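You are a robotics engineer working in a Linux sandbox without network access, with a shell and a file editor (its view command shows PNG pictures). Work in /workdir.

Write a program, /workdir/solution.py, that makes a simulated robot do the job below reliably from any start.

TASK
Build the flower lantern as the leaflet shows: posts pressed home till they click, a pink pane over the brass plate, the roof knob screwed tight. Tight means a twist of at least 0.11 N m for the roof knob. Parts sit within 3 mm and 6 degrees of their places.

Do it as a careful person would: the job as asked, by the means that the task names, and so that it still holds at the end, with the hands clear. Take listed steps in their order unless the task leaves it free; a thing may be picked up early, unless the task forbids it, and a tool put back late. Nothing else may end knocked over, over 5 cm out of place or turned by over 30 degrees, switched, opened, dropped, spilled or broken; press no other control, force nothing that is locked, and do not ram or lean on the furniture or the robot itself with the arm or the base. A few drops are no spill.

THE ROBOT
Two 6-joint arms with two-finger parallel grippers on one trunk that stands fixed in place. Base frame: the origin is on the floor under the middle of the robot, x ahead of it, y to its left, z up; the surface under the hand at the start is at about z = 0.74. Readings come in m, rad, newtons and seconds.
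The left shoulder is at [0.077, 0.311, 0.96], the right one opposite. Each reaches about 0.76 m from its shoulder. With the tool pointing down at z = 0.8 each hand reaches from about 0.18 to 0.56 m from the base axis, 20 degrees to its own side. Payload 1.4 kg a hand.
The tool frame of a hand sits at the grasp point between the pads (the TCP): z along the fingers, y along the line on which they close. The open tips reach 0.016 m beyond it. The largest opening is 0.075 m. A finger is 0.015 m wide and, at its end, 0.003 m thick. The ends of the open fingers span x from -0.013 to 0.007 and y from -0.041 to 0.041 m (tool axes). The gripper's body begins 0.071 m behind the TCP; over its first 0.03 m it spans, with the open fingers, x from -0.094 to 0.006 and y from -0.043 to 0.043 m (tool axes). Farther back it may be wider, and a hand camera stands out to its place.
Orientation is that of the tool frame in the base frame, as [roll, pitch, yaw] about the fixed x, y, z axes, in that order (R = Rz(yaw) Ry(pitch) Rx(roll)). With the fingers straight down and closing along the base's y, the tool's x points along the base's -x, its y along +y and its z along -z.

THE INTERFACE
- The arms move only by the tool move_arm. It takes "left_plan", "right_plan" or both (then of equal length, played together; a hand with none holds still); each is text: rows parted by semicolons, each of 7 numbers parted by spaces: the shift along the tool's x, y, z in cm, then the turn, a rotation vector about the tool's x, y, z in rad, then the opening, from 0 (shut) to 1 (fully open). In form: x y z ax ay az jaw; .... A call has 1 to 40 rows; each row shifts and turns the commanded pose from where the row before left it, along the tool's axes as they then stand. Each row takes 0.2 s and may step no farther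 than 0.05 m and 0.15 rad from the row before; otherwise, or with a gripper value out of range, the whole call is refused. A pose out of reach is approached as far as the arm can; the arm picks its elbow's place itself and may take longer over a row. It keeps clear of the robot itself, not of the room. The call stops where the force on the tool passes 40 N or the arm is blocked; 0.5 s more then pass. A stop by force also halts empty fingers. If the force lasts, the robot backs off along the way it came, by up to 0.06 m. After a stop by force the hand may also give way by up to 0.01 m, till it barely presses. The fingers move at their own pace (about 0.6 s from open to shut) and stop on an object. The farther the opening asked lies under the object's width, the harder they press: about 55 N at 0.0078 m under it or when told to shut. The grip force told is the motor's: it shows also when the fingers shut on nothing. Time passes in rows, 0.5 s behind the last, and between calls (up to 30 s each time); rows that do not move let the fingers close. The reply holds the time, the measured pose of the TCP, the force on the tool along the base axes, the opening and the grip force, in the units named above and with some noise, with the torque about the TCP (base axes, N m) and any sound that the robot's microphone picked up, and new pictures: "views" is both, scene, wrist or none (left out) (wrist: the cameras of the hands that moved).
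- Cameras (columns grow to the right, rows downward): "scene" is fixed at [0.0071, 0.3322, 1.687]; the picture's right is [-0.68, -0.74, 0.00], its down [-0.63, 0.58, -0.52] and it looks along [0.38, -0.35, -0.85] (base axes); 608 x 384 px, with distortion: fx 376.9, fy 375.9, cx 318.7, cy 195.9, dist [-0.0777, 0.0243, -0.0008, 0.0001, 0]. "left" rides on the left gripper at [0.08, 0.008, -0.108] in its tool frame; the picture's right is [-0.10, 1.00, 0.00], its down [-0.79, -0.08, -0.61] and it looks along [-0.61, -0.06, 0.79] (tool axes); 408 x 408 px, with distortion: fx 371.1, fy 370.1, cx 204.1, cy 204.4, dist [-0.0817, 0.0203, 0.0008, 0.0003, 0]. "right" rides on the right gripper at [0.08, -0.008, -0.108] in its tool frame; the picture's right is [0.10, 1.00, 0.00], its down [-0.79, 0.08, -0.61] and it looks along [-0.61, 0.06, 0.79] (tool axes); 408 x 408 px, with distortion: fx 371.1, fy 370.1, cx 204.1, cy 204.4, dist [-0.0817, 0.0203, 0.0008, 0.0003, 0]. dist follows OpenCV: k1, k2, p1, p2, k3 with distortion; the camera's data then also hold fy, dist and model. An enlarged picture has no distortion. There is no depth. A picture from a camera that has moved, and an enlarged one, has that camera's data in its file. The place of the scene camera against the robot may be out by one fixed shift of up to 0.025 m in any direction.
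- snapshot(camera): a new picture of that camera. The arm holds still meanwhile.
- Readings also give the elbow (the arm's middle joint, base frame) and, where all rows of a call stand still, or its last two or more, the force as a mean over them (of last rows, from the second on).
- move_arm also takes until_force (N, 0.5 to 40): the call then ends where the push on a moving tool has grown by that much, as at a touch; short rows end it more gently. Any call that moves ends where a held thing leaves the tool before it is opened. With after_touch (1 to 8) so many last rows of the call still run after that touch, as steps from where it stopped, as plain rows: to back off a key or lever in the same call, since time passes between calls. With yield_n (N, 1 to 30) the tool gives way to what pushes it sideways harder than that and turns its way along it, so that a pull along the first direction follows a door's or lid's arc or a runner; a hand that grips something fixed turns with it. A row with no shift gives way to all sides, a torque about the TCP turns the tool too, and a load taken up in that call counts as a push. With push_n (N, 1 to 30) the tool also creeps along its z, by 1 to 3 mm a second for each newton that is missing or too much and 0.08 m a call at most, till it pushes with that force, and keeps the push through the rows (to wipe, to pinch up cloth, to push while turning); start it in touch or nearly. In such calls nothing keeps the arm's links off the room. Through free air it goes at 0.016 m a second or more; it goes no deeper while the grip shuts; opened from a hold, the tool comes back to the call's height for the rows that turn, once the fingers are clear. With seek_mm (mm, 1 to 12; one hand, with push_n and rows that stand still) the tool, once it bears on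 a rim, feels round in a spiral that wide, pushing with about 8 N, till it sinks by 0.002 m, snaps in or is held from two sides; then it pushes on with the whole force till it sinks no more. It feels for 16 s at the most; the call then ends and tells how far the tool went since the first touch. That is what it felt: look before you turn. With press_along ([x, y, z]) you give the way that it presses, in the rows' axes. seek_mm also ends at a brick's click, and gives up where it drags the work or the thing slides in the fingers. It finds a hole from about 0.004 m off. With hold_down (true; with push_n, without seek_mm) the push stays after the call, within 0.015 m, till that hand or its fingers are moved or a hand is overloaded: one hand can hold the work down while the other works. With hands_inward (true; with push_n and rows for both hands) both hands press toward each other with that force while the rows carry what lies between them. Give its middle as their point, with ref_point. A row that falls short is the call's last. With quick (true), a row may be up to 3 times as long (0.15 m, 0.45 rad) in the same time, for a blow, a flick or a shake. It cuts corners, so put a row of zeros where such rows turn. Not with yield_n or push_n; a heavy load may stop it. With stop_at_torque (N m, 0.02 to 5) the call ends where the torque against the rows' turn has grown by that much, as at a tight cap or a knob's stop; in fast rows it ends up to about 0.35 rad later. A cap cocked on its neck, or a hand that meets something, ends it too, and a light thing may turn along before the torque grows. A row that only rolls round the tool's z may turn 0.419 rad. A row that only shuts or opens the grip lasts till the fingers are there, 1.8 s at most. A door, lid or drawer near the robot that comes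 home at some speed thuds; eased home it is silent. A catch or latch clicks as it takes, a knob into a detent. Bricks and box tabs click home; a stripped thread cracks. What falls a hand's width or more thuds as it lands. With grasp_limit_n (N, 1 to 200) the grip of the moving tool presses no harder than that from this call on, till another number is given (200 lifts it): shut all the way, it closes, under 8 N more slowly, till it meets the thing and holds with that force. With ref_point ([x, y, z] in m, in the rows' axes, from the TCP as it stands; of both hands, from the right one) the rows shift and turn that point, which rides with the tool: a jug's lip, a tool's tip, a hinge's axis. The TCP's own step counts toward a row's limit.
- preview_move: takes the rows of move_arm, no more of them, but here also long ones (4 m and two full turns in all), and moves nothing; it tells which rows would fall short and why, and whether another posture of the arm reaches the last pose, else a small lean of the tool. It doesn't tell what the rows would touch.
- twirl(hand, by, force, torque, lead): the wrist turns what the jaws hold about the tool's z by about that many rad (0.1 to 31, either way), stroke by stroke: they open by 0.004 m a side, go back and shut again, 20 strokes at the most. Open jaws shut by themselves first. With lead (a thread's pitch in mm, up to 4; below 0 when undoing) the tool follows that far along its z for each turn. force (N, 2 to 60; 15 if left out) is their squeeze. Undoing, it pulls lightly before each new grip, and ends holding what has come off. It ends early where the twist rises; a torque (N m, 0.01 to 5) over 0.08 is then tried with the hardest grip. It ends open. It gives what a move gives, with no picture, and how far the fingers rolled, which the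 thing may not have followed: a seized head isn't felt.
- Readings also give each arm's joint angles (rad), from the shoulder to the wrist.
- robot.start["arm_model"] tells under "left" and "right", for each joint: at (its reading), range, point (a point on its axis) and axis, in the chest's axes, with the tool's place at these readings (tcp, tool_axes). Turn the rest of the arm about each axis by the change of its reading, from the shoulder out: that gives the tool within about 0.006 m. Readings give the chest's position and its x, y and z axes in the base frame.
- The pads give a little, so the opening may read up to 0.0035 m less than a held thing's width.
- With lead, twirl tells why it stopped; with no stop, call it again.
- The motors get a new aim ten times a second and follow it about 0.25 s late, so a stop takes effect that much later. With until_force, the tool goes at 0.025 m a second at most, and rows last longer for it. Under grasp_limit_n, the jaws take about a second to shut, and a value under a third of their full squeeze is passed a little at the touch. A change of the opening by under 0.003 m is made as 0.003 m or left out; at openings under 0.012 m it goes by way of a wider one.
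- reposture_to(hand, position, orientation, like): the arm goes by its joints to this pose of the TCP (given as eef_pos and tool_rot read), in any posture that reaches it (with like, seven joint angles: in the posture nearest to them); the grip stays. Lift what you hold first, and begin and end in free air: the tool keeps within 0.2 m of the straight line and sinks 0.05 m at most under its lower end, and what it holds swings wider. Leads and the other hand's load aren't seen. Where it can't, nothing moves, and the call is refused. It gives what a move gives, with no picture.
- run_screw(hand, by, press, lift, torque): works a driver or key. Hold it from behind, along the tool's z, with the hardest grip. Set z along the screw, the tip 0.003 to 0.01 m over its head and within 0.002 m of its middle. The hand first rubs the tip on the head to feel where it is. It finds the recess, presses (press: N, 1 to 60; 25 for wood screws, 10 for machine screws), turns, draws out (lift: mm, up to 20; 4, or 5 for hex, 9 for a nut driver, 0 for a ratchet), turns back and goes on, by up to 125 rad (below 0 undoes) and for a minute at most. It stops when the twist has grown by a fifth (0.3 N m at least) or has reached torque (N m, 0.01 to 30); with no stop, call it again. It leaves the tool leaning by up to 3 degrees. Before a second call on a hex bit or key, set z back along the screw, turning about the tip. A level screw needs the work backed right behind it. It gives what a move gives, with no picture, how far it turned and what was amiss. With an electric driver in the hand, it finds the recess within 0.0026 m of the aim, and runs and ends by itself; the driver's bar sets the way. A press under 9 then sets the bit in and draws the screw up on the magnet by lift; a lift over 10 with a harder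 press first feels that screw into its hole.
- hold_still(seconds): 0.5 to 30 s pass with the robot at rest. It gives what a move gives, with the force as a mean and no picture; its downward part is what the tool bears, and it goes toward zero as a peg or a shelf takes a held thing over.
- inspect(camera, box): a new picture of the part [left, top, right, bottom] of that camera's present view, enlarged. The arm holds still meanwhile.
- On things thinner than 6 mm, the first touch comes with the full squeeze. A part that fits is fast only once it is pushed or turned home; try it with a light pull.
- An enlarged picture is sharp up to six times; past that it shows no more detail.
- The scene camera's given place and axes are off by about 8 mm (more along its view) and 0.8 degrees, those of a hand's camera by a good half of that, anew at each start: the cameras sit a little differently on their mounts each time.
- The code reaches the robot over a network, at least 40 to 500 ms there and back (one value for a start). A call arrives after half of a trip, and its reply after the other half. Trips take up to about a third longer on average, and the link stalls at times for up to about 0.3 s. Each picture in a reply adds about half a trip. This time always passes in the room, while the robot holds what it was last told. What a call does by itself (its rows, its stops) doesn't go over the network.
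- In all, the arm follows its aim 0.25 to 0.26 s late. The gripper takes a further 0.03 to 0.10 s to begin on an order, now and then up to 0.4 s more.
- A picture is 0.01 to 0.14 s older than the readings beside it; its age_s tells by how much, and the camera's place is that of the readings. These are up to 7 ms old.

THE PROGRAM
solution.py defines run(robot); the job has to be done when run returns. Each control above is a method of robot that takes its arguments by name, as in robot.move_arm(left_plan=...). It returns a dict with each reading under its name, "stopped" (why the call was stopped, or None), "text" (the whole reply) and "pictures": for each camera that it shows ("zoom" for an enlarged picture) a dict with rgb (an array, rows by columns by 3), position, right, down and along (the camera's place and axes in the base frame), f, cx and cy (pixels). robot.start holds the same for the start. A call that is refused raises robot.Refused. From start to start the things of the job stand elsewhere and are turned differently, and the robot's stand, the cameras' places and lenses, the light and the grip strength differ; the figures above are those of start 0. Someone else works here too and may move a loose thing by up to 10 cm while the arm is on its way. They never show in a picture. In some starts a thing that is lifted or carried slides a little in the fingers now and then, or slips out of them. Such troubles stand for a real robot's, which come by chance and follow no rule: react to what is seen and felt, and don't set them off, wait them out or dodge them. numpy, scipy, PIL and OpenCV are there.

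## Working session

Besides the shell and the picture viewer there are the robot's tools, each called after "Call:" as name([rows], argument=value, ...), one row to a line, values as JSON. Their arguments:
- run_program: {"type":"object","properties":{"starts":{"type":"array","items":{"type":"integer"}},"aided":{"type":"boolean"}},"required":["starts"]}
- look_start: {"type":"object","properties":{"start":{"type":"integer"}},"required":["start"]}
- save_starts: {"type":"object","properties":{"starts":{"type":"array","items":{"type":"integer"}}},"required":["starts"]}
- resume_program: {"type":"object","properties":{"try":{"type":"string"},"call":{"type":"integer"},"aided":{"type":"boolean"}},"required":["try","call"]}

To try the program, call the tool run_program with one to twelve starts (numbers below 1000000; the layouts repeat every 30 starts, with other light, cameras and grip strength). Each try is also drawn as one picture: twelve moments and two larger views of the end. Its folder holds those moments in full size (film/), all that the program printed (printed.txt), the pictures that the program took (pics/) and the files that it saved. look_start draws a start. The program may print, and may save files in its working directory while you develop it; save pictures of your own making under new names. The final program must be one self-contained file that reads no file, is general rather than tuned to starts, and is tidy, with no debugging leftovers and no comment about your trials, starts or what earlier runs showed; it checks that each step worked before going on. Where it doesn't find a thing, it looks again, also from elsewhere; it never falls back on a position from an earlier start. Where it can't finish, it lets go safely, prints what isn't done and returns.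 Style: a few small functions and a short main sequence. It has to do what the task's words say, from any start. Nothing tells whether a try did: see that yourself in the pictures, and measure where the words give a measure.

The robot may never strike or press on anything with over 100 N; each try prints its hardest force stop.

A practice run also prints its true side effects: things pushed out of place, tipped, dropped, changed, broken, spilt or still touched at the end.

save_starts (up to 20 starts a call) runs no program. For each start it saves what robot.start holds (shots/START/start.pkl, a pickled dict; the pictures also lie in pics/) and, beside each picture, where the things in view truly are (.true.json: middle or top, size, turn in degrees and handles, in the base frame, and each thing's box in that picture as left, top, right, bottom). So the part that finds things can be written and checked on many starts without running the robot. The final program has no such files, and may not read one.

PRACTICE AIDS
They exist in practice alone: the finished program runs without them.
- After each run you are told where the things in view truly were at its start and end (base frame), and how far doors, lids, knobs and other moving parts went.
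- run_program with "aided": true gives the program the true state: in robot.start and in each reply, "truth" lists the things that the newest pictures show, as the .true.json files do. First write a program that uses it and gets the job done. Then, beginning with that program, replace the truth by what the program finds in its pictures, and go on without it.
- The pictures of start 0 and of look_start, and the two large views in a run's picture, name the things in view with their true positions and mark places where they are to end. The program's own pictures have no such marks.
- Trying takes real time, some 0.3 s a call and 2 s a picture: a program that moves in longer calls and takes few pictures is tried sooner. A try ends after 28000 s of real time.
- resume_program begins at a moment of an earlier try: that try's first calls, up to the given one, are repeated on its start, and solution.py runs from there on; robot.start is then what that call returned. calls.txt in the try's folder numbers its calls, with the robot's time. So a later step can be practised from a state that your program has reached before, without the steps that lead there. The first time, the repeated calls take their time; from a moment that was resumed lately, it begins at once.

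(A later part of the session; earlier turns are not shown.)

```bash
cd /workdir; cat src/m_handle.py
```

```text
# ---------------------------------------------------------------- handling

LEAD = 1 * MM / (2 * np.pi)  # how far the knob sinks for each radian
SNUG, TIGHT = 0.14, 0.21  # twists on the knob, in N m


def pick(world, arm, part, grasp, rise):
    """Looks at the part from close by, takes it and lifts it, unless the hand turns out to have no way in."""
    opening = min(part.width + GAP, OPEN)
    for _ in range(3):
        way_in, before = approach(world, arm, part.T @ grasp, opening, part, part.T), part.local
        if way_in is None:
            return False
        views = [] if in_sight(world, arm, way_in, part) else look_closely(world, part, 1)
        arm.jaw = opening
        travel(world, arm, way_in)
        if world.settle(views + world.look(arm).views, part, part.nearby()) < (0.3 if part.found_again else 0.5):
            part.local = before
            raise Trouble(f"the {part.name} is not where it was", part)
        if span(before, part.local) < 6 * MM:
            break
    arm.go(moved(part.T @ grasp, 2 * MM * EZ), stride=0.012)
    arm.steer(part.T @ grasp, within=0.7 * MM)
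    arm.grip(0)
    if abs(arm.opening - part.width + 1.2 * MM) > min(3.5 * MM, 0.4 * part.width):
        raise Trouble(f"the {part.name} was not caught", part)
    views, arm.held = world.look(arm).views, part
    part.hand_to(arm)
    centred = moved(part.local, -(part.local @ grasp)[1, 3] * EY)
    world.settle(views, part, [(centred, in_hand(arm, 0.7, 1.5, 1), 8, 0)])
    part.gripped = part.local
    lift(world, arm, part.T[2, 3] + rise)
    return True


def lift(world, arm, height):
    """Draws the held part straight up to that height; one that comes out of a rack has to be seen there."""
    for _ in range(3):
        if arm.held.T[2, 3] < height - 6 * MM:
            arm.go(moved(arm.T, (height - arm.held.T[2, 3]) * EZ), stride=0.015)
            if arm.held in world.posts + world.panes:
                follow_hold(world, arm, arm.view(), carried=True)


def in_hand(arm, down, ahead, pitch):
    """The covariance of the held part's pose, if it may have slid down or ahead, or pitched between the pads."""
    pads = inv(arm.held.T) @ pose(apply(arm.T, 8 * MM * EZ), turn(heading(arm.T) * EZ))
    R, p = pads[:3, :3], pads[:3, 3]
    J = np.block([[R, np.cross(p, R.T).T], [np.zeros((3, 3)), R]]) * spread([ahead, 0.3, down], [0.3, pitch, 0.3])
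    return J @ J.T


def follow_hold(world, arm, view, carried):
    """Corrects the held part's pose if the picture shows that it has slid or pitched between the fingers."""
    part, before, tried = arm.held, arm.held.local, []
    play, cost = (in_hand(arm, 1, 1.2, 0.6), 0.6) if carried else (in_hand(arm, 0.5, 0.3, 0.2), 3.5)
    guesses = [(moved(before, -slide * MM * arm.T[2, :3]), play, (6, 2.5), min(1, abs(slide) / 3) * (cost + (slide < 0)))
               for slide in np.arange(-3, 19, 1.5)]
    guesses += [(part.gripped, play, (6, 2.5), cost + 1)]
    guesses += [(before, in_hand(arm, size, size / 2, size), (4 * size, 6, 2.5), 4.5 if pressing(arm) else 8) for size in (4, 10)]
    for part.local, doubt, radii, handicap in guesses:
        fit = Fit({part: doubt}, world.things()).refine([view], world.with_load(part), radii)
        tried.append((max(fit.evidence(), 0) - handicap, part.local))
    part.local = max(tried, key=lambda entry: entry[0])[1]


def in_view(world, view, part):
    return len(view.visible(part, world.things())) > 15


def shiftable(world, view, seat):
    """How far the lantern, and the part that the seat is on, may have shifted, so far as the view can tell."""
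    free = {part: part.doubt([0.5, 0.5, 0.1], 0.05, 0.5) for part in seat.chain()[1:2]}
    free |= {world.base: world.base.doubt([1, 1, 0.01], 0.01, 1)}
    return {part: doubt * (1 if in_view(world, view, part) else 0.02) for part, doubt in free.items()}


def watch(world, arm, seat, close=False, carried=False):
    """Measures the held part against the lantern."""
    part, view = arm.held, arm.view()
    follow_hold(world, arm, view, carried)
    free = shiftable(world, view, seat) | {part: in_hand(arm, 0.3, 0.05, 0.3)}
    fit, base = world.look(arm, free, part if close else None, radius=8, view=view), world.base
    if close and seat.holder is base and in_view(world, view, base):
        shifts = [(moved(base.local, 1.5 * MM * np.r_[way, 0]), free[base], 3, 0.03) for way in ROUND[::4]]
        world.settle(fit.views, base, [(base.local, free[base], 3, 0), *shifts])
    return fit


def offset(part, seat):
    """How far the part's foot is beside its place, at the worst, and how high above it."""
    off = apply(part.T, part.foot) - apply(part.nearest_turn(seat.T), part.foot)
    return np.abs(off[:, :2] @ seat.T[:2, :2]).max(), off[:, 2].mean()


def over(arm, seat, height):
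    """The hand's pose that holds its part at that height over the seat."""
    return moved(arm.held.nearest_turn(seat.T), height * EZ) @ inv(arm.held.local)


def align(world, arm, seat):
    """Brings the part's foot just over the mouth of its seat; it stays above the seat's top till it is nearly in line."""
    part = arm.held
    for slack in np.linspace(0.6, 1.1, 5) * MM:
        height = (seat.depth if offset(part, seat)[0] < 2 * MM else seat.top) + 2.5 * MM
        arm.steer(over(arm, seat, height), apply(part.local, part.foot))
        watch(world, arm, seat, close=True)
        beside, above = offset(part, seat)
        if beside < slack and 1 * MM < above - seat.depth < 7 * MM:
            return


def push_down(arm, force, seconds, **options):
    way = arm.reading_for(moved(arm.T, -0.02 * EZ))[:3, 3] - arm.reading[:3, 3]
    arm.send(arm.still(round(seconds / 0.2)), push_n=force, press_along=list(unit(way) @ arm.reading[:3, :3]), **options)


def pressing(arm):
    return arm.force[2] > 4.5


def lift_out(world, arm, seat, what_happened):
    """Lifts the part clear of its seat, and returns the trouble that it had there."""
    arm.go(over(arm, seat, seat.top + 8 * MM), stride=0.012)
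    return Trouble(f"the {arm.held.name} {what_happened}", world.base, seat.holder, arm.held)


def enter(world, arm, seat):
    """Gets the part's foot into the mouth of its seat. Where it meets the rim, that tells how far off the foot is."""
    part = arm.held
    for attempt in range(5):
        align(world, arm, seat)
        for _ in range(3):
            push_down(arm, 5, 1, **{"seek_mm": 4} if attempt and part not in world.panes else {})
            if pressing(arm) or part.clicked or 15 * MM < offset(part, seat)[1] < seat.depth - seat.bite - 2 * MM:
                break
        watch(world, arm, seat)
        above = offset(part, seat)[1] - seat.depth
        if above < -seat.bite or part.clicked:
            return
        if pressing(arm) and above < 4 * MM:
            sight = apply(part.T, part.foot).mean(0) - (arm.T @ arm.mount)[:3, 3]
            part.local = inv(arm.T) @ moved(part.T, -(above + 0.5 * MM) / sight[2] * sight)
        ease(arm)
        arm.go(moved(arm.T, 3 * MM * EZ))
    raise lift_out(world, arm, seat, "did not go into its place")


def sink(world, arm, seat):
    """Lowers the part in its guides till it stands."""
    part = arm.held
    for force in (5, 5, 5, 5, 8, 8):
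        beside, height = offset(part, seat)
        if height > 15 * MM and arm.force[2] > 12:
            raise lift_out(world, arm, seat, "jammed on its way down")
        elif height > 15 * MM:
            arm.steer(over(arm, seat, max(height - 30 * MM, 8 * MM)), within=0.8 * MM)
            watch(world, arm, seat)
        elif part.clicked or height < 4 * MM and (pressing(arm) or beside > 4 * MM):
            return
        elif height < -10 * MM:
            raise lift_out(world, arm, seat, "found nothing to stand on")
        else:
            push_down(arm, force, 0.8 + max(height, 0) / 0.008)


def ease(arm):
    """Takes the pressure off."""
    for _ in range(4):
        if arm.force[2] > 3.5:
            arm.go(moved(arm.T, (arm.force[2] - 1) / 3000 * EZ))


def draw_back(world, arm, part):
    back = approach(world, arm, arm.T, arm.jaw, part, part.T)
    arm.go(moved(arm.T, -0.04 * arm.T[:3, 2]) if back is None else back, stride=0.012)


def let_go(arm):
    ease(arm)
    arm.grip(arm.forget().width + GAP)


def release(world, arm, seat):
    """Lets go, draws back, and sees how the part stands. One that has clicked is in its place."""
    part = arm.held
    let_go(arm)
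    draw_back(world, arm, part)
    view = arm.view()
    world.look(arm, shiftable(world, view, seat), radius=8, view=view)
    part.hand_to(seat.holder)
    beside = inv(seat.T) @ part.T
    level = seat.local @ upright(*beside[:2, 3], 0, yaw_of(beside))
    proud = 1 if part in world.posts else 0.1
    guesses = [(level, part.doubt([2, 2, proud], 0.1, 2), 12, 0), (part.local, part.doubt(3, 3, 3), 12, 0.12)]
    if part.clicked:
        world.settle([view], part, [(seat.local, part.doubt(0.3, 0.1, 0.3), 4, 0)])
        part.local = part.local if in_place(part, seat) else seat.local
    elif world.settle([view], part, guesses if lean_of(seat.T) < 10 * DEG else part.nearby()) < 0.35:
        raise Trouble(f"the {part.name} is not where it was put", *world.with_load(part))


def press_home(world, post, seat):
    """Takes the post anew with the wrist straight above it, and pushes harder and harder till it clicks."""
    arm, grasp, _, _ = next_move(world, post, seat, 0, holds([[42], [56], [72]], [15, 10, 20]))
    if arm.held or pick(world, arm, post, grasp, 0):
        start = arm.T
        for force in (8, 12, 16, 20, 25, 30):
            if not post.clicked and math.dist(arm.T[:2, 3], start[:2, 3]) < 4 * MM:
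                push_down(arm, force, 1)
        release(world, arm, seat)
    if not post.clicked:
        raise Trouble("a post did not click", post)


def carry(world, part, seat, rise=0.02, last_holds=None):
    """Brings the part to just above its seat, putting it down on the way if need be; returns the arm that holds it."""
    for _ in range(7):
        arm, grasp, target, goal = next_move(world, part, seat, rise, last_holds or part.holds)
        if arm.held or pick(world, arm, part, grasp, rise):
            travel(world, arm, moved(goal, (target.top + 8 * MM) * EZ) @ inv(part.local))
            fit = watch(world, arm, target, carried=True)
            for under in target.chain()[1:]:
                if fit.support(under)[1] > 40 and fit.share(under) < (0.15 if under.found_again else 0.3):
                    raise Trouble(f"the {under.name} is not where it was", world.base, under)
            if target is seat:
                return arm
            set_down(world, arm, target)
    raise Trouble(f"the {part.name} could not be brought to its place", part)


def set_down(world, arm, seat):
    """Puts the held part into its seat; on the mat it is righted again if the touch has pushed the hand aside."""
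    if seat.depth:
        enter(world, arm, seat)
        sink(world, arm, seat)
    else:
        arm.steer(over(arm, seat, 3 * MM), within=1.5 * MM)
        sink(world, arm, seat)
        arm.steer(over(arm, seat, offset(arm.held, seat)[1] + MM), within=2 * MM)
    release(world, arm, seat)


def roll(arm, knob, angle, step, **options):
    """Turns the hand about the knob's axis, following its thread; tells whether the twist stopped that."""
    axis, before = pose(knob.T[:3, 3]), swing_of(arm, arm.T)
    goals = [axis @ upright(0, 0, LEAD * a, a) @ inv(axis) @ arm.T
             for a in np.linspace(0, angle, 2 + int(abs(angle) / step))[1:]]
    stopped = arm.go(*goals, **options)
    if arm.jaw == 0:
        knob.local = moved(knob.local, LEAD * (swing_of(arm, arm.T) - before) * EZ)
    return "torque" in (stopped or "")


def regrip(world, arm, knob, seat):
    """Opens, turns back, looks at the knob on its stud and takes it anew; returns the gap under it."""
    arm.grip(knob.width + GAP)
    roll(arm, knob, seat.swing - swing_of(arm, arm.T), 10 * DEG)
    view = arm.view()
    free = shiftable(world, view, seat) | {world.roof: world.roof.doubt([0.5, 0.5, 0.1], 0.05, 2)}
    fit = world.look(arm, free | {knob: knob.doubt([0.1, 0.1, 0.5], 0.01, 0)}, view=view)
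    if min(fit.share(knob), fit.share(world.roof)) < 0.4:
        raise Trouble("the knob or the roof has come out of its place", world.base, world.roof, knob)
    return knob.local[2, 3] - seat.local[2, 3]


def put_on_stud(world, arm, seat, grasp):
    """Sees how the knob sits in the fingers, now that it shows against the roof, and stands it on its stud."""
    knob = arm.held
    knob.local = pose(inv(grasp)[:3, 3], knob.local[:3, :3])
    guesses = [(moved(knob.local, [ahead * MM, 0, down * MM]), in_hand(arm, 2, 2, 0.5), 6, 0.004 * np.hypot(ahead, down))
               for ahead in range(-9, 10, 3) for down in range(0, 16, 3)]
    world.settle([arm.view()], knob, guesses)
    enter(world, arm, seat)
    if offset(knob, seat)[1] < 3 * MM:
        raise lift_out(world, arm, seat, "missed its stud")


def screw_on(world, seat):
    """Stands the knob on its stud and turns it, stroke by stroke, till it is down and a fresh grip finds it tight."""
    knob, grasp, down = world.knob, holds([[12]], [0])[0], False
    if knob.holder not in world.arms and math.dist(knob.T[:3, 3], seat.T[:3, 3]) < 10 * MM:
        arm = next_move(world, knob, seat, 0, [grasp])[0]
        if not pick(world, arm, knob, inv(knob.T) @ upright(*knob.T[:3, 3], bearing(arm, knob.T) + seat.swing) @ grasp, 0):
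            raise NoWay("no hand can get at the knob", knob)
    else:
        arm = carry(world, knob, seat, last_holds=[grasp])
        put_on_stud(world, arm, seat, grasp)
    arm.held, knob.holder, knob.local = None, seat.holder, moved(seat.local, offset(knob, seat)[1] * EZ)
    for _ in range(22):
        if down:
            arm.go(moved(arm.T, -1.5 * MM * EZ))
            stopped = roll(arm, knob, -30 * DEG, 1.5 * DEG, stop_at_torque=TIGHT)
        else:
            stopped = roll(arm, knob, -seat.swing - swing_of(arm, arm.T), 10 * DEG, stop_at_torque=SNUG)
        gap = regrip(world, arm, knob, seat)
        if down and stopped and gap < 0.7 * MM:
            return draw_back(world, arm, knob)
        down = stopped and gap < 1.2 * MM
        arm.steer(upright(*knob.T[:3, 3], bearing(arm, knob.T) + seat.swing) @ grasp, within=0.6 * MM)
        arm.grip(0)
    raise Trouble("the knob is not tight", knob)


def in_place(part, seat):
    miss = inv(part.nearest_turn(seat.T)) @ part.T
    within, sunk = (3.5 * MM, 2 * MM) if seat.holder else (10 * MM, 5 * MM)
    return (not isinstance(part.holder, Arm) and np.linalg.norm(miss[:3, 3]) < within and miss[2, 3] > -sunk
            and np.linalg.norm(turn_vector(miss)) < 5 * DEG)


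def in_the_way(world, part, seat):
    """The other parts that a hand holds, or that lie loose where this one has to go."""
    points = apply(seat.T, part.shape.middle)
    return [other for other in world.things(world.board, part, *seat.chain())
            if other.holder in world.arms or not other.holder and clearance(points, np.zeros(len(points)), [other]) < 0]


def put_in(world, part, seat, rise=0.02):
    """Puts the part on its seat, unless it is there, and sees that it is."""
    part.seat = seat
    if not in_place(part, seat):
        for other in in_the_way(world, part, seat):
            set_aside(world, other, other.T[:2, 3])
        set_down(world, carry(world, part, seat, rise, part.fitting), seat)
    if not in_place(part, seat):
        if part is world.roof:  # it hides the frame, which may be what is amiss
            set_aside(world, part, part.T[:2, 3])
        raise Trouble(f"the {part.name} does not sit in its place", part, seat.holder)
    part.hand_to(seat.holder)
    part.fitted = bool(seat.holder)


def set_aside(world, part, near, suits=lambda place: True):
    """Stands the part on a free place that suits, if an arm can get at it."""
    for place in [place for place in free_places(world, part, near, 0.015) if suits(place)][:9:2]:
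        with suppress(NoWay):
            seat = Seat(upright(*place), play=8)
            return set_down(world, carry(world, part, seat), seat)


def recover(world, doubted):
    """Finds the parts that are in doubt, and puts back those that have come out of their places in the lantern.

    One that a hand still holds is put down, to be taken anew.
    """
    held = [part for part in doubted if part.holder in world.arms]
    lying = [part for part in world.things() if part in doubted and part not in held]
    for part in lying:
        part.found_again = True
    for arm in free_arms(world, 0):
        for part in [part for part in lying if math.dist(arm.T[:3, 3], apply(part.T, part.centre)) < 0.07][:1]:
            arm.grip(max(part.width + GAP, arm.jaw))
            draw_back(world, arm, part)
    search(world, lying, ROUNDS)
    for part in held:
        if part not in world.panes:
            set_aside(world, part, part.T[:2, 3])
            search(world, [] if part.holder else [part], ROUNDS)
    for part in lying + held:
        if part.fitted:
            put_in(world, part, part.seat)


def insist(world, step):
    """Takes the step; after a trouble, it looks anew and tries again."""
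    troubles, doubted = [], set()
    while True:
        try:
            recover(world, doubted & set(world.things()))
            doubted.clear()
            return step(world)
        except Trouble as trouble:
            troubles.append(str(trouble))
            if troubles.count(str(trouble)) > 3 or len(troubles) > 9:
                raise
            doubted.update(trouble.parts)
            print(f"Trying again, as {trouble}.")
```

```bash
cd /workdir; cat src/l_find.py src/n_job.py
```

```text
# ---------------------------------------------------------------- finding the parts

# Places from which to look: the hand's x, y and z on the board, and its heading.
LOOKOUTS = [(-0.06, 0.1, 0.21, 0), (-0.06, 0.3, 0.21, 0), (-0.14, 0.38, 0.22, 0), (-0.21, 0.3, 0.23, 0),
            (-0.14, 0.2, 0.22, 0), (-0.21, 0.1, 0.23, 0), (-0.14, 0.01, 0.22, 0)]
MORE_LOOKOUTS = [(-0.02, 0.02, 0.17, 0), (-0.02, 0.2, 0.17, 0), (-0.1, 0.42, 0.2, -25), (-0.18, 0.3, 0.18, -30),
                 (-0.18, 0.1, 0.18, 30)]
ROUNDS = [([], 0.35), (LOOKOUTS, 0.2), (MORE_LOOKOUTS, 0.1)]
AREA = np.array([[-0.236, -0.48], [0.19, 0.48]])
LEANS = np.array([pose()] + [pose(R=turn(angle * DEG * np.r_[way, 0])) for angle in (5, 10, 17, 26, 38, 50)
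                            for way in ROUND[::2]])


def travel(world, arm, goal):
    """Takes the hand to the goal, with the other arm out of the way."""
    for other in world.arms:
        home = other.calibration.robot_on_board @ other.home
        if other is not arm and span(other.T, home) > 0.05:
            other.go(*route(world, other, home))
    if arm.go(*route(world, arm, goal)):
        near = [part for part in world.loose if part in world.things() and math.dist(part.T[:3, 3], arm.T[:3, 3]) < 0.25]
        raise Trouble(f"the {arm.side} arm was stopped on its way", *(part for part in near if not part.holder))


def look_from(world, arm, poses):
    """A list with the picture from the first of the poses that the hand can get to, or an empty one."""
    goal = next((T for T in poses if within_reach(world, arm, T) and room(world, T, OPEN) > 0.02), None)
    with suppress(NoWay):
        if goal is not None:
            arm.jaw = OPEN
            travel(world, arm, goal)
            view, = world.look(arm).views
            view.local, view.holder = view.T, None
            return [view]
    return []


def look_round(world, lookouts):
    """Pictures from those lookouts, on either side of the board, that a hand can get to."""
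    views = []
    for side in (1, -1):
        for x, y, z, yaw in lookouts:
            poses = (hand_pose([x, side * y, z + up], side * yaw * DEG, tilt * DEG)
                     for up in (0, 0.04) for tilt in range(0, 30, 5))
            for arm in free_arms(world, side * (y + 0.1))[:1]:
                views += look_from(world, arm, poses)
    return views


def in_sight(world, arm, T, part):
    """Whether other things leave most of the part open to the camera of a hand at pose T."""
    others = world.things(*world.with_load(part))
    return hidden((T @ arm.mount)[:3, 3], apply(part.T, part.shape.middle), others).mean() < 0.5


def look_closely(world, part, count):
    """Up to so many pictures of the part, from different sides."""
    views, middle = [], apply(part.T, part.centre)
    middle[2] = max(apply(thing.T, thing.centre)[2] for thing in world.with_load(part))
    for arm in free_arms(world, middle[1]):
        for swing in np.array([0, 65, -65, 115, -115, 30, -30]) * DEG:
            poses = (hand_pose(middle, bearing(arm, part.T) + swing, tilt * DEG) @ pose(-far * EZ)
                     for far in (0.1, 0.12, 0.15, 0.19) for tilt in (20, 5, 35, -10))
            if len(views) < count:
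                views += look_from(world, arm, (T for T in poses if T[2, 3] > 0.105 and in_sight(world, arm, T, part)))
    return views


def resting(part, posture, xs, ys, things):
    """The poses in which the part, put down in that posture at each x and y, comes to rest on the things.

    It stays level where its middle is borne, and elsewhere leans so that its middle comes lowest.
    """
    points, step = apply(posture, part.shape.middle), xs[1] - xs[0]
    rim = int(np.linalg.norm(points, axis=1).max() / step) + 1
    wider = [axis[0] + step * np.arange(-rim, len(axis) + rim) for axis in (xs, ys)]
    table = np.stack(np.meshgrid(*wider, [-MAT_THICK], indexing="ij"), -1)
    ground = relief(1000 * EZ, table.reshape(-1, 3), things).reshape(table.shape[:2]).astype(np.float32)
    lifts = np.full((len(LEANS), len(xs), len(ys)), -1, np.float32)
    for lift, lean in zip(lifts, LEANS):
        leaning = apply(lean, points)
        leaning = leaning[np.argsort(-leaning[:, 2])]
        underside = dict(zip(map(tuple, (leaning[:, :2] / step).round().astype(int) + rim), leaning[:, 2].tolist()))
        for (i, j), z in underside.items():
            np.maximum(lift, ground[i:i + len(xs), j:j + len(ys)] - z, out=lift)
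    middles = [apply(lean @ posture, part.centre)[2] + 3 * MM * lean_of(lean) for lean in LEANS]
    lowest = (lifts.T + middles).T.argmin(0) * (ground[rim:-rim, rim:-rim] < lifts[0] - MM)
    poses = (LEANS @ posture)[lowest]
    poses[..., :3, 3] += np.dstack([*np.meshgrid(xs, ys, indexing="ij"), np.take_along_axis(lifts, lowest[None], 0)[0]])
    return poses.reshape(-1, 4, 4)


def likely_poses(world, views, part, tip, area, count):
    """The places in an area at which the part, tipped over by about that much, best explains the pictures' edges.

    Each is a score with the poses there and round about.
    """
    posture, known = part.tipped(tip), world.things(part)
    turns, size = 1 if tip == 90 else max(part.turns, 4), np.abs(apply(posture, part.shape.middle)[:, :2]).max()
    step, found = 0.007 if size > 0.04 else 0.004, []
    xs, ys = (np.arange(*ends, step) for ends in area.T)
    about = round(0.007 / step) * np.array([0, 1, -1, len(ys), -len(ys), len(ys) + 1, len(ys) - 1, 1 - len(ys), -1 - len(ys)])
    fields, tints = [edge_field(view, step / 0.0027, known) for view in views], []
    for view in views if part.tint is not None else []:
        bare = (view.heights([world.room, *known]) < 0).astype(np.float32)
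        tints.append(cv2.GaussianBlur(np.dstack([view.tinted(part.tint) * bare, bare]), (0, 0), 8))
    for yaw in [0] if turns > 4 else np.arange(-np.pi / turns, np.pi / turns, 0.007 / size):
        level = upright(0, 0, 0, yaw) @ posture
        poses = resting(part, level, xs, ys, known)
        middles, edges, tinted = poses[:, :3] @ np.r_[part.centre, 1], *np.zeros((2, 2, len(poses)))
        for view, field, tint in zip_longest(views, fields, tints):
            pixels = view.project(middles)
            seen = np.flatnonzero(view.inside(pixels, -20))
            edges[:, seen] += edge_scores(view, field, part.shape, poses[seen], 150)
            if tint is not None:
                tinted += tint[tuple(np.clip(pixels.astype(int), 0, view.size - 1).T[::-1])].T * view.inside(pixels)
        raised = np.clip((middles[:, 2] - apply(level, part.centre)[2]) / 0.02, 0, 1)
        scores = edges[0] / (edges[1] + 20) + 0.5 * tinted[0] / (tinted[1] + 1) - 0.25 * raised
        scores -= 0.15 * np.arccos(np.minimum(poses[:, 2, :3] @ level[2, :3], 1))
        found += [(scores[i], poses.take(i + about, 0, mode="clip")) for i in np.argsort(-scores)[:200]]
    best = []
    for score, poses in sorted(found, key=lambda entry: -entry[0]):
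        if len(best) < count and all(math.dist(poses[0, :3, 3], others[0, :3, 3]) > 0.02 for _, others in best):
            best.append((score, poses))
    return best


def spun(part, place, tip, handicap):
    """Guesses for the part on a level place, tipped over by that much and turned every way."""
    part.local = part.tipped(tip)
    angles = np.arange(0, 360 if tip % 180 else 360 / part.turns, 15) * DEG
    return [(place @ upright(0, 0, 0, angle) @ part.local, part.doubt([3, 3, 1], 3, 8), 7, handicap) for angle in angles]


def locate(world, views, part, seats):
    """Gives the part the pose that the pictures bear out best, on one of the seats or anywhere else.

    Returns its lead over the best pose elsewhere, and over the best in another posture.
    """
    def apart(T, other):
        return math.dist(apply(T, part.centre), apply(other, part.centre))

    def weigh(rough, guesses, holder=None):
        tried.append((rough, world.settle(views, part, guesses) + 0.03 * bool(holder), part.T, holder))

    tried = [(0.7, 0, pose([1, 1, 1]), None)]
    tips = {0: 0} | {tip: handicap * (0.4 if part.found_again else 1) for tip, handicap in part.tips.items()}
    for seat in seats:
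        part.holder, part.local = seat.holder, seat.local
        guesses = [(moved(seat.local, rise * EZ), part.doubt(2, 2, 3), 6, 0) for rise in np.arange(0, seat.depth + MM, 4 * MM)]
        weigh(0.5, guesses + part.nearby(), seat.holder)
        if (part.fitted or part is world.base) and tried[-1][1] > 0.6:
            return 1, 1
    for tip in [tip for tip in tips if tip % 90 == 0]:
        rough, fine, T, _ = max(tried, key=lambda entry: sum(entry[:2]))
        area = apply(T, part.centre)[:2] + [[-0.02], [0.02]] if rough + fine > 1.25 else AREA
        part.holder = part.local = None
        for rough, poses in likely_poses(world, views, part, tip, area, 4 if area is AREA else 1):
            part.local = poses[0]
            weigh(rough, [(T, part.doubt([4, 4, 1.5], 4, 5), radius, tips[tip] + 0.2 * abs(lean_of(T) - tip * DEG))
                          for T in poses for radius in (4, 9)])
    _, _, T, holder = max(tried[1:], key=lambda entry: sum(entry[:2]))
    ground = upright(*apply(T, part.centre)[:2], apply(T, part.shape.middle)[:, 2].min())
    for tip, rise in [(tip, 0) for tip in tips if tip % 180] + [(0, 0), (0, part.seat.depth)] * bool(holder):
        weigh(0, spun(part, moved(ground, rise * EZ), tip, tips[tip]), holder)
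    rated = [(fine + max(rough for rough, _, other, _ in tried if apart(T, other) < 0.015), T, holder)
             for _, fine, T, holder in tried]
    best, part.local, holder = max(rated[1:], key=lambda entry: entry[0])
    elsewhere = [score for score, T, _ in rated if apart(T, part.T) > 0.03]
    otherwise = [score for score, T, _ in rated if lean_of(inv(T) @ part.T) > 45 * DEG]
    part.hand_to(holder)
    return best - max(elsewhere), best - max([0, *otherwise])


def search(world, parts, rounds):
    """Looks for the parts, round by round; each round gives lookouts, and the lead that a find then needs."""
    views, missing = [], list(parts)
    for lookouts, enough in rounds:
        views += look_round(world, lookouts) if missing else []
        for part in list(missing):
            believed = Seat(part.local, part.holder)
            seats = [seat for seat in (believed, part.origin, part.seat)
                     if seat.local is not None and math.dist(seat.T[:2, 3], believed.T[:2, 3]) < 0.1]
            lead, clear = locate(world, views, part, seats) if lookouts else (0, 0)
            for _ in range(1 if lookouts else 2):
                if lead < 0.25 or clear < 0.15 or not on_mat(apply(part.T, part.shape.middle)).all():
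                    views += look_closely(world, part, 3)
                    lead, clear = locate(world, views, part, seats)
            if lead > enough:
                missing.remove(part)
            else:
                part.local, part.holder = believed.local, believed.holder
    for part in missing:
        if part.local is None:
            raise Trouble(f"the {part.name} was not found")
    return views


def showing(world, views, tint, part, points):
    """How much of the tint the views show at those points of the part (mm)."""
    points = apply(part.T, np.array(points) * MM)
    return np.concatenate([[0], *(view.at(view.tinted(tint), points, world.things()) for view in views)]).mean()


def survey(world):
    """Finds the parts, and sorts the panes so that the pink ones go over the brass plate and across from it."""
    world.find_board()
    views = search(world, [world.base, world.roof, world.frame, world.candle, world.cup, world.knob], ROUNDS[1:])
    faces = [[x, y, z] for x in (-28, 28) for y in (-2, 2) for z in (40, 60, 80)]
    pink = sorted(world.panes, key=lambda pane: showing(world, views, PINK, pane, faces))[2:]
    plate = np.array([[-66.5, y, z] for y in (-12, 0, 12) for z in (9, 15)])
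    brass = [showing(world, views, BRASS, world.base, plate @ turn(k * np.pi / 2 * EZ)) for k in range(4)]
    pairs = [[pane for pane in world.panes if (pane in pink) == wanted] for wanted in (True, False)]
    if max(brass[1::2]) > max(0.3, *brass[::2]):
        pairs.reverse()
    world.panes = [pane for pair in zip(*pairs) for pane in pair]


# ---------------------------------------------------------------- the job

def lay_knob_ready(world, site):
    """Stands the knob where the lantern will neither be in its way nor hide it."""
    def suits(place, apart=0.195):
        return abs(place[1] - site[1]) > apart and place[0] < -0.04

    if not (suits(world.knob.T[:2, 3], 0.15) and lean_of(world.knob.T) < 20 * DEG):
        set_aside(world, world.knob, site - [0, 0.2], suits)


def fit_cup_and_candle(world):
    put_in(world, world.cup, Seat(upright(0, 0, DECK), world.base, 6))
    put_in(world, world.candle, Seat(upright(0, 0, 4 * MM), world.cup, 16))


def bring_base_near(world):
    seat = choose_site(world)
    site = seat.T[:2, 3]
    for part in (world.roof, world.frame):
        if not vacant(world, site, 0.078, world.things(part)):
            set_aside(world, part, part.T[:2, 3], lambda place: np.abs(place - site).max() > 0.17)
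    lay_knob_ready(world, site)
    put_in(world, world.base, seat, rise=0.012)
    lay_knob_ready(world, site)


def fit_posts(world):
    for post, (x, y) in zip(world.posts, [(1, -1), (1, 1), (-1, -1), (-1, 1)]):
        seat = Seat(upright(x * PITCH, y * PITCH, 14 * MM), world.base, 10)
        put_in(world, post, seat, rise=0.025)
        if not post.clicked:
            press_home(world, post, seat)


def fit_panes(world):
    for pane, (x, y) in zip(world.panes, [(1, 0), (0, 1), (-1, 0), (0, -1)]):
        seat = Seat(upright(x * PITCH, y * PITCH, DECK, x * np.pi / 2), world.base, 98, top=108, bite=5)
        put_in(world, pane, seat, rise=0.03)


def fit_frame_and_roof(world):
    lay_knob_ready(world, world.base.T[:2, 3])
    put_in(world, world.frame, Seat(upright(0, 0, 124 * MM), world.base, 8))
    put_in(world, world.roof, Seat(upright(0, 0, 4 * MM), world.frame, 7))


def fit_knob(world):
    seat = Seat(upright(0, 0, 61.6 * MM), world.roof, 8.4, bite=1.2, swing=95 * DEG)
    world.knob.seat = seat
    screw_on(world, seat)


def stand_clear(world, arm):
    """Puts down what the hand still holds, and takes it out of the way."""
    if arm.held:
        with suppress(Trouble):
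            set_aside(world, arm.held, arm.T[:2, 3])
    if part := arm.held:
        arm.go(moved(arm.T, -arm.T[2, 3] * EZ), until_force=8)
        let_go(arm)
        draw_back(world, arm, part)
    if arm.located:
        arm.go(*route(world, arm, arm.calibration.robot_on_board @ arm.home))


STEPS = {"finding the parts": survey, "cup and candle": fit_cup_and_candle, "setting the base near": bring_base_near,
         "posts": fit_posts, "panes": fit_panes, "frame and roof": fit_frame_and_roof, "knob": fit_knob}


def run(robot):
    world, left = World(robot), list(STEPS)
    try:
        for name, step in STEPS.items():
            insist(world, step)
            left.remove(name)
        print("The lantern is built.")
    except Exception as trouble:
        print(f"Stopped, as {trouble}. Not done: {', '.join(left)}.")
    for arm in sorted(world.arms, key=lambda arm: not arm.held):
        with suppress(Trouble, robot.Refused):
            stand_clear(world, arm)
```

```bash
cd /workdir; cat src/k_plan.py src/i_world.py
```

```text
# ---------------------------------------------------------------- planning

GAP = 16 * MM


def between(a, b, share):
    return pose(a[:3, 3] + share * (b[:3, 3] - a[:3, 3]), a[:3, :3] @ turn(share * turn_vector(inv(a) @ b)))


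def span(a, b):
    """How far the hand's parts move, roughly, between two poses."""
    return math.dist(a[:3, 3], b[:3, 3]) + 0.12 * math.acos(max(-1, min(1, (np.vdot(a[:3, :3], b[:3, :3]) - 1) / 2)))


def heading(T):
    return np.arctan2(-T[0, 1], T[1, 1])


def bearing(arm, T):
    toward = T[:2, 3] - arm.shoulder[:2]
    return np.arctan2(toward[1], toward[0])


def swing_of(arm, T):
    """How far the hand is turned from the way that its arm points."""
    return wrap(heading(T) - bearing(arm, T), 2 * np.pi)


def room(world, T, opening, but=(), load=None):
    """The room round the hand at pose T, and round the points of its load (given in the hand's frame).

    The hand's body keeps farther from the frame and the roof once they lie loose on the posts.
    """
    points, radii = HAND_BALLS[:, :3] + np.outer(HAND_BALLS[:, 4], EY * opening / 2), HAND_BALLS[:, 3]
    if load is not None:
        points, radii = np.r_[points, load], np.r_[radii, np.zeros(len(load))]
    points, top = apply(T, points), [part for part in (world.frame, world.roof) if part.fitted and part not in but]
    return min(clearance(points, radii, [world.room, *world.things(*but)]),
               clearance(points[radii > 0], radii[radii > 0] + 20 * MM, top))


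def within_reach(world, arm, T, slack=0.3 * MM):
    """Whether the arm gets its hand to that pose with its forearm clear of things."""
    if np.linalg.norm(T[:3, 3] - arm.shoulder) > 0.8 or any(span(T, bar) < 0.03 - 6 * slack for bar in arm.barred):
        return False
    angles, short = arm.posture(T)
    reading, joints, _ = arm.joints.forward(angles)
    forearm = apply(arm.calibration.robot_on_board, np.linspace(joints[2], joints[3], 8))
    return (short < slack and reading[0, 3] > 0.205
            and clearance(apply(reading, HAND_BALLS[:, :3]), HAND_BALLS[:, 3], [world.stand]) > -slack
            and clearance(forearm, np.full(8, 0.05), world.things(arm.held)) > 0)


def approach(world, arm, T, opening, part, part_pose):
    """The pose from which the hand goes in to T, or to which it draws back, with nothing between its fingers; or None."""
    taken = world.with_load(part)
    ghosts = [Thing(thing.shape, part_pose @ inv(part.T) @ thing.T) for thing in taken]
    points = HAND_BALLS[:, :3] + np.outer(HAND_BALLS[:, 4], EY * part.width / 4)
    for way in (-T[:3, 2], unit(EZ - T[:3, 2]), EZ):
        for length in np.arange(0, 0.111, 0.01):
            back = moved(T, length * way)
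            if room(world, back, opening, taken) < min(1.2 * MM + 0.08 * length, 5 * MM):
                break
            if (length >= 0.03 and clearance(apply(back, points), HAND_BALLS[:, 3], ghosts) > 9 * MM
                    and room(world, back, 0, taken) > 3 * MM):
                if within_reach(world, arm, back):
                    return back
                break
    return None


def stance(world, arm, part, seat, grasp, above=0):
    """Of the part's turns on or above the seat, the handiest in which the arm can hold it and lift it out; or None."""
    options = [T for T in part.turned(moved(seat.T, above * EZ)) if (T @ grasp)[2, 2] < -0.3 and abs((T @ grasp)[2, 1]) < 0.35]
    shifts = [(seat.top + 8 * MM) * EZ, 0 * EZ, *(seat.play * way for way in (EX, -EX, EY, -EY) if seat.play)]
    for T in sorted(options, key=lambda T: abs(swing_of(arm, T @ grasp) - seat.swing)):
        hand = T @ grasp
        if (abs(swing_of(arm, hand)) < 2.5
                and all(room(world, hand, part.width + gap, world.with_load(part)) > 1.2 * MM for gap in (GAP, 0))
                and all(within_reach(world, arm, moved(hand, shift)) for shift in shifts)
                and approach(world, arm, hand, part.width + GAP, part, T) is not None):
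            return T
    return None


def vacant(world, place, half, but=()):
    """Whether a square of the mat is free of things."""
    ticks = np.linspace(-half, half, 2 + int(half / 0.005))
    points = np.array([[place[0] + x, place[1] + y, z * MM] for x in ticks for y in ticks for z in (2, 9)])
    return clearance(points, np.zeros(len(points)), world.things(*but)) > 0


def free_places(world, part, near, apart):
    """Places on the mat with room for a hand round the part, the nearest to a point first."""
    half, found = np.abs(part.shape.middle[:, :2]).max(), []
    grid = [np.array([x, y]) for x in np.arange(-0.165, 0.07, 0.02) for y in np.arange(-0.34, 0.35, 0.01)]
    for place in sorted(grid, key=lambda place: np.linalg.norm(place - near[:2])):
        if (on_mat(place + half * SQUARE).all() and all(math.dist(place, other) > apart for other in found)
                and vacant(world, place, max(half + 0.01, 0.047), [part])):
            found.append(place)
    return found


def rests(world, part):
    """Seats on which the part can be put down between the arms, to be taken anew or to be righted step by step."""
    places = free_places(world, part, apply(world.arms[0].calibration.robot_on_board, [0.34, 0, 0]), 0.05)
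    places = sorted(places, key=lambda place: math.dist(place, world.base.T[:2, 3]) < 0.18)[:16]
    poses = [upright(*place) for place in places if part not in world.panes]
    if part.tipping and lean_of(part.T) > 45 * DEG:
        poses += [upright(*place, 0, yaw * np.pi / 4) @ part.tipped(90) for place in places[:12] for yaw in range(8)]
    if part.tipping and lean_of(part.T) > 135 * DEG:
        poses += [upright(*place) @ part.tipped(180) for place in places]
    return [Seat(T, play=8) for T in poses]


def free_arms(world, y):
    return sorted((arm for arm in world.arms if not arm.held), key=lambda arm: abs(arm.shoulder[1] - y))


def next_move(world, part, seat, rise, last_holds):
    """The arm, its hold, the seat and the part's pose there for the first of the fewest moves to the seat."""
    start, stops = Seat(part.T, depth=rise / MM), rests(world, part)
    middle = (part.T[1, 3] + seat.T[1, 3]) / 2
    arms = [part.holder] if part.holder in world.arms else free_arms(world, middle)
    grasps = last_holds + [grasp for grasp in part.holds + part.tipping if not any(grasp is g for g in last_holds)]

    @cache
    def held_at(place, arm, index):
        return stance(world, arm, part, place, grasps[index])

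    @cache
    def move(source, target):
        for index in range(len(last_holds if target is seat else grasps)):
            for arm in arms:
                known, other = (target, source) if target is seat else (source, target)
                if held_at(known, arm, index) is not None and held_at(other, arm, index) is not None:
                    shift = inv(start.T) @ held_at(source, arm, index)
                    return arm, shift @ grasps[index], target, held_at(target, arm, index) @ inv(shift)
        return None

    if part.holder in arms:
        for above, target in product((0, 4 * MM), [seat, *stops]):
            goal = stance(world, part.holder, part, target, inv(part.local), above)
            if goal is not None:
                return part.holder, inv(part.local), target, goal
    elif move(start, seat):
        return move(start, seat)
    first_moves, queue = {}, [] if part.holder in arms else [start]
    for source in queue:
        for stop in stops:
            if stop not in first_moves and move(source, stop):
                first_moves[stop] = first_moves.get(source) or move(source, stop)
                queue.append(stop)
                if move(stop, seat):
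                    return first_moves[stop]
    raise NoWay(f"no arm can bring the {part.name} to its place", part)


def choose_site(world):
    """A place for the base that both arms reach, and at which the right hand can turn the knob from straight above."""
    x, shoulder = MAT_MIDDLE[0] - MAT_HALF[0] + 0.07, world.arms[1].shoulder
    first = shoulder[1] + np.sqrt(max(0.35 ** 2 - (x - shoulder[0]) ** 2, 0.1 ** 2))
    places = [(x, y) for y in np.arange(first, min(first - MM, shoulder[1] + 0.14), -0.01)]
    movable = [world.base, world.cup, world.candle, world.knob]
    free = [place for half in (0.11, 0.095, 0.08) for place in places if vacant(world, place, half, movable)]
    return Seat(upright(*(free + places)[0]))


def exits(arm, end):
    """Poses above and beside one end of a route, by way of which the hand may get out into the open."""
    inward = unit((arm.shoulder - end[:3, 3]) * [1, 1, 0])
    sideways = [0 * EX, 0.05 * inward, 0.11 * inward, -0.08 * EX, -0.16 * EX, 0.07 * EY, -0.07 * EY]
    return [moved(end, up * EZ + shift) for up in (0, 0.03, 0.06, 0.1, 0.14, 0.18, 0.22) for shift in sideways]


def route(world, arm, goal):
    """Poses that take the hand and its load out into the open, round everything known, and in to the goal.

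    Each comes twice, so that the arm pauses there and cuts no corner.
    """
    start, opening, but = arm.T, max(arm.jaw, arm.opening), world.with_load(arm)
    load = np.concatenate([apply(inv(start) @ thing.T, thing.shape.middle) for thing in but]) if but else None
    least = {end: room(world, T, opening, but, load) for end, T in ((0, start), (-1, goal))}
    middle = (start[1, 3] + goal[1, 3]) / 2
    hubs = [hand_pose([arm.shoulder[0] + 0.28, middle, z], np.arctan2(middle - arm.shoulder[1], 0.28), 0.2) for z in (0.2, 0.26)]
    poses = [start, *exits(arm, start), *hubs, *exits(arm, goal), goal]
    count = len(poses) // 2 - 2

    def cost(path):
        """The path's length, and more if it stays low at an end near things, where the arm may trail into them."""
        low = [least[end] < 0.02 and poses[via][2, 3] <= poses[end][2, 3] for end, via in ((0, path[1]), (-1, path[-2]))]
        return sum(span(poses[a], poses[b]) for a, b in zip(path, path[1:])) + 0.25 * sum(low)

    @cache
    def free(a, b, margin, growth=0):
        """Whether a leg has that much room. One that leads out from an end must gain room at the rate given."""
        shares = sorted(np.linspace(0, 1, int(span(poses[a], poses[b]) / 0.015) + 2), key=lambda share: -abs(share - 0.5))
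        way = [between(poses[a], poses[b], share) for share in shares]
        needed = (min(margin, least[a] - MM + growth * span(T, poses[a])) if growth else margin for T in way)
        return (all(room(world, T, opening, but, load) > need for T, need in zip(way, needed))
                and all(span(T, start) < 0.03 or within_reach(world, arm, T, 5 * MM) for T in way))

    paths = sorted(([0, 1 + a, *hub, -2 - b, -1] for a in range(count) for b in range(count)
                    for hub in ([], [count + 1], [count + 2])), key=cost)
    for margin, growth in product(np.array([28, 14, 8, 4]) * MM, (0.2, 0.1, 0.03)):
        for path in paths:
            if (free(0, path[1], min(margin, growth / 14), growth) and free(-1, path[-2], min(margin, growth / 14), growth)
                    and all(free(a, b, margin) for a, b in zip(path[1:-2], path[2:-1]))):
                return [poses[b] for a, b in zip(path, path[1:]) if span(poses[a], poses[b]) > 0.1 * MM for _ in range(2)]
    raise NoWay(f"the {arm.side} arm found no free way")


# ---------------------------------------------------------------- knowing where things are

class World:
    """What is known of the board, the parts and the arms."""

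    def __init__(self, robot):
        self.board, self.room = Thing(board_shape(), np.eye(4), name="board"), Thing(room_shape(), np.eye(4))
        self.stand = Thing(stand_shape(), np.eye(4))
        self.arms = [Arm(robot, "left"), Arm(robot, "right")]
        self.posts, self.panes, self.loose = kit()
        self.base, self.cup, self.candle, self.frame, self.roof, self.knob = self.loose

    def things(self, *but):
        parts = [part for part in self.loose + self.posts + self.panes if all(node.local is not None for node in part.chain())]
        return [thing for thing in [self.board, *parts] if thing not in but]

    def with_load(self, *holders):
        """The parts among the holders, and those that ride on them."""
        return [thing for thing in self.things() if any(node in holders for node in thing.chain())]

    def marks(self, *parts):
        """What tells where the parts are: they and their load, but not a candle that stands loose in its cup."""
        return [thing for thing in self.with_load(*parts) if thing in parts or thing is not self.candle]

    def place_over_grid(self, arm, view, doubt):
        """Places the hand by the mat's lines; of the whole squares that may be, it takes those that suit the picture."""
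        expected, over_grid = arm.local, pose_over_grid(view)
        if over_grid is None:
            return False
        first = over_grid @ inv(arm.mount)
        shifts = np.array([[i, j, 0] for i in range(-7, 8) for j in range(-18, 19)]) * GRID
        astray = step_of(inv(expected) @ first) + np.c_[shifts @ expected[:3, :3], np.zeros_like(shifts)]
        strain = (astray @ np.linalg.inv(doubt + np.diag(spread(2, 0.5) ** 2)) * astray).sum(1)
        shifts, arm.local = shifts[strain < min(strain.min() + 16, 50)], first
        lead, known = 50 if len(shifts) > 30 else 25, self.things()
        if len(shifts) > 5:
            field, slides = edge_field(view), np.array([pose(-shift) for shift in shifts])
            agreeing, counted = sum(edge_scores(view, field, thing.shape, slides @ thing.T, 1500) for thing in known)
            shifts = shifts[np.argsort(0.3 * counted - agreeing)[:5]]
        tried = []
        for shift in shifts:
            arm.local = moved(first, shift)
            hits, sought = Fit({arm: spread(8, 2)}, known).refine([view], known, (4, 2.5)).support(*known)
            tried.append((hits - 0.4 * sought, arm.local))
        tried.sort(key=lambda entry: -entry[0])
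        rivals = [score + lead for score, T in tried if np.linalg.norm(T[:3, 3] - tried[0][1][:3, 3]) > 0.01]
        found = bool(tried) and tried[0][0] > max([20] + rivals)
        arm.local = tried[0][1] if found else expected
        return found

    def look(self, arm, parts=None, close=None, radius=12, view=None):
        """Takes a picture, and enlarged ones of the foot of `close`, and fits the hand and the given parts to them.

        `parts` maps each to how far it may be off. The fit's `anchored` tells whether the board was seen.
        """
        view, parts, doubt = view or arm.view(), parts or {}, arm.doubt()
        sought, fit = self.marks(*parts), Fit({arm: doubt} | parts, self.things())
        fit.anchored = (np.diag(doubt) < spread(3, 0.9) ** 2).all() or self.place_over_grid(arm, view, doubt)
        if fit.anchored:
            fit.refine([view], [self.board], (8, 4, 2))
            fit.anchored = fit.support(self.board)[0] >= 12 and fit.share(self.board) > 0.4
        if not fit.anchored:
            fit.undo()
        anchors = [self.board] * int(fit.anchored)
        if parts:
            fit.refine([view], sought, np.geomspace(radius, 2.5, 3), anchors)
        closer = arm.close_views(view, apply(close.T, close.foot)) if close else []
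        if closer:
            fit.refine([view, *closer], [*sought, *anchors], (5, 3))
        if fit.anchored or self.base in parts and fit.share(self.base) > 0.4:
            arm.learn(fit)
        fit.views = [view, *closer]
        return fit

    def stands_out(self, tints, part):
        """A bonus, from -0.15 to 0.15, for as much of the part as shows its tint in the views."""
        middle, disc = apply(part.T, part.centre), part.width / 2 * np.r_[0.45 * ROUND, 0.8 * ROUND]
        values = [view.at(tint, middle + disc @ view.T[:3, :2].T, self.things(part)) for view, tint in tints.items()]
        return 0.3 * (np.concatenate([[0.5], *values]).mean() - 0.5)

    def settle(self, views, part, guesses):
        """Fits the part from each guess (pose, doubt, search radius, handicap); keeps the best and returns its score."""
        tried, tints = [], {view: view.tinted(part.tint) for view in views if part.tint is not None}
        for part.local, doubt, radius, handicap in guesses:
            fit = Fit({part: doubt}, self.things()).refine(views, self.marks(part), np.geomspace(radius, 2.5, 3))
            tried.append((fit.share(*self.marks(part)) + self.stands_out(tints, part) - handicap, part.local))
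        score, part.local = max(tried, key=lambda entry: entry[0])
        return score

    def find_board(self):
        """Each hand looks over the middle of the table till it knows where it is on the board."""
        knowing = None
        for arm in self.arms:
            arm.go_by_readings(arm.home)
        for across, yaw in ((0.1, 0), (0.04, -12), (0.2, 0), (0.06, 15)):
            for arm in self.arms:
                if arm.located:
                    continue
                arm.go_by_readings(hand_pose([0.28, arm.sign * across, 0.96], arm.sign * yaw * DEG, -5 * DEG))
                picture = arm.picture()
                if knowing:
                    arm.calibration.adopt_board(knowing.calibration)
                    arm.read(arm.reply)
                arm.located = arm.fit_mount(picture) and self.look(arm, view=View(picture, arm.mount, arm)).anchored
                knowing = arm if arm.located else knowing
                arm.go_by_readings(arm.home)
        if not all(arm.located for arm in self.arms):
            raise Trouble("the work board was not found")
```

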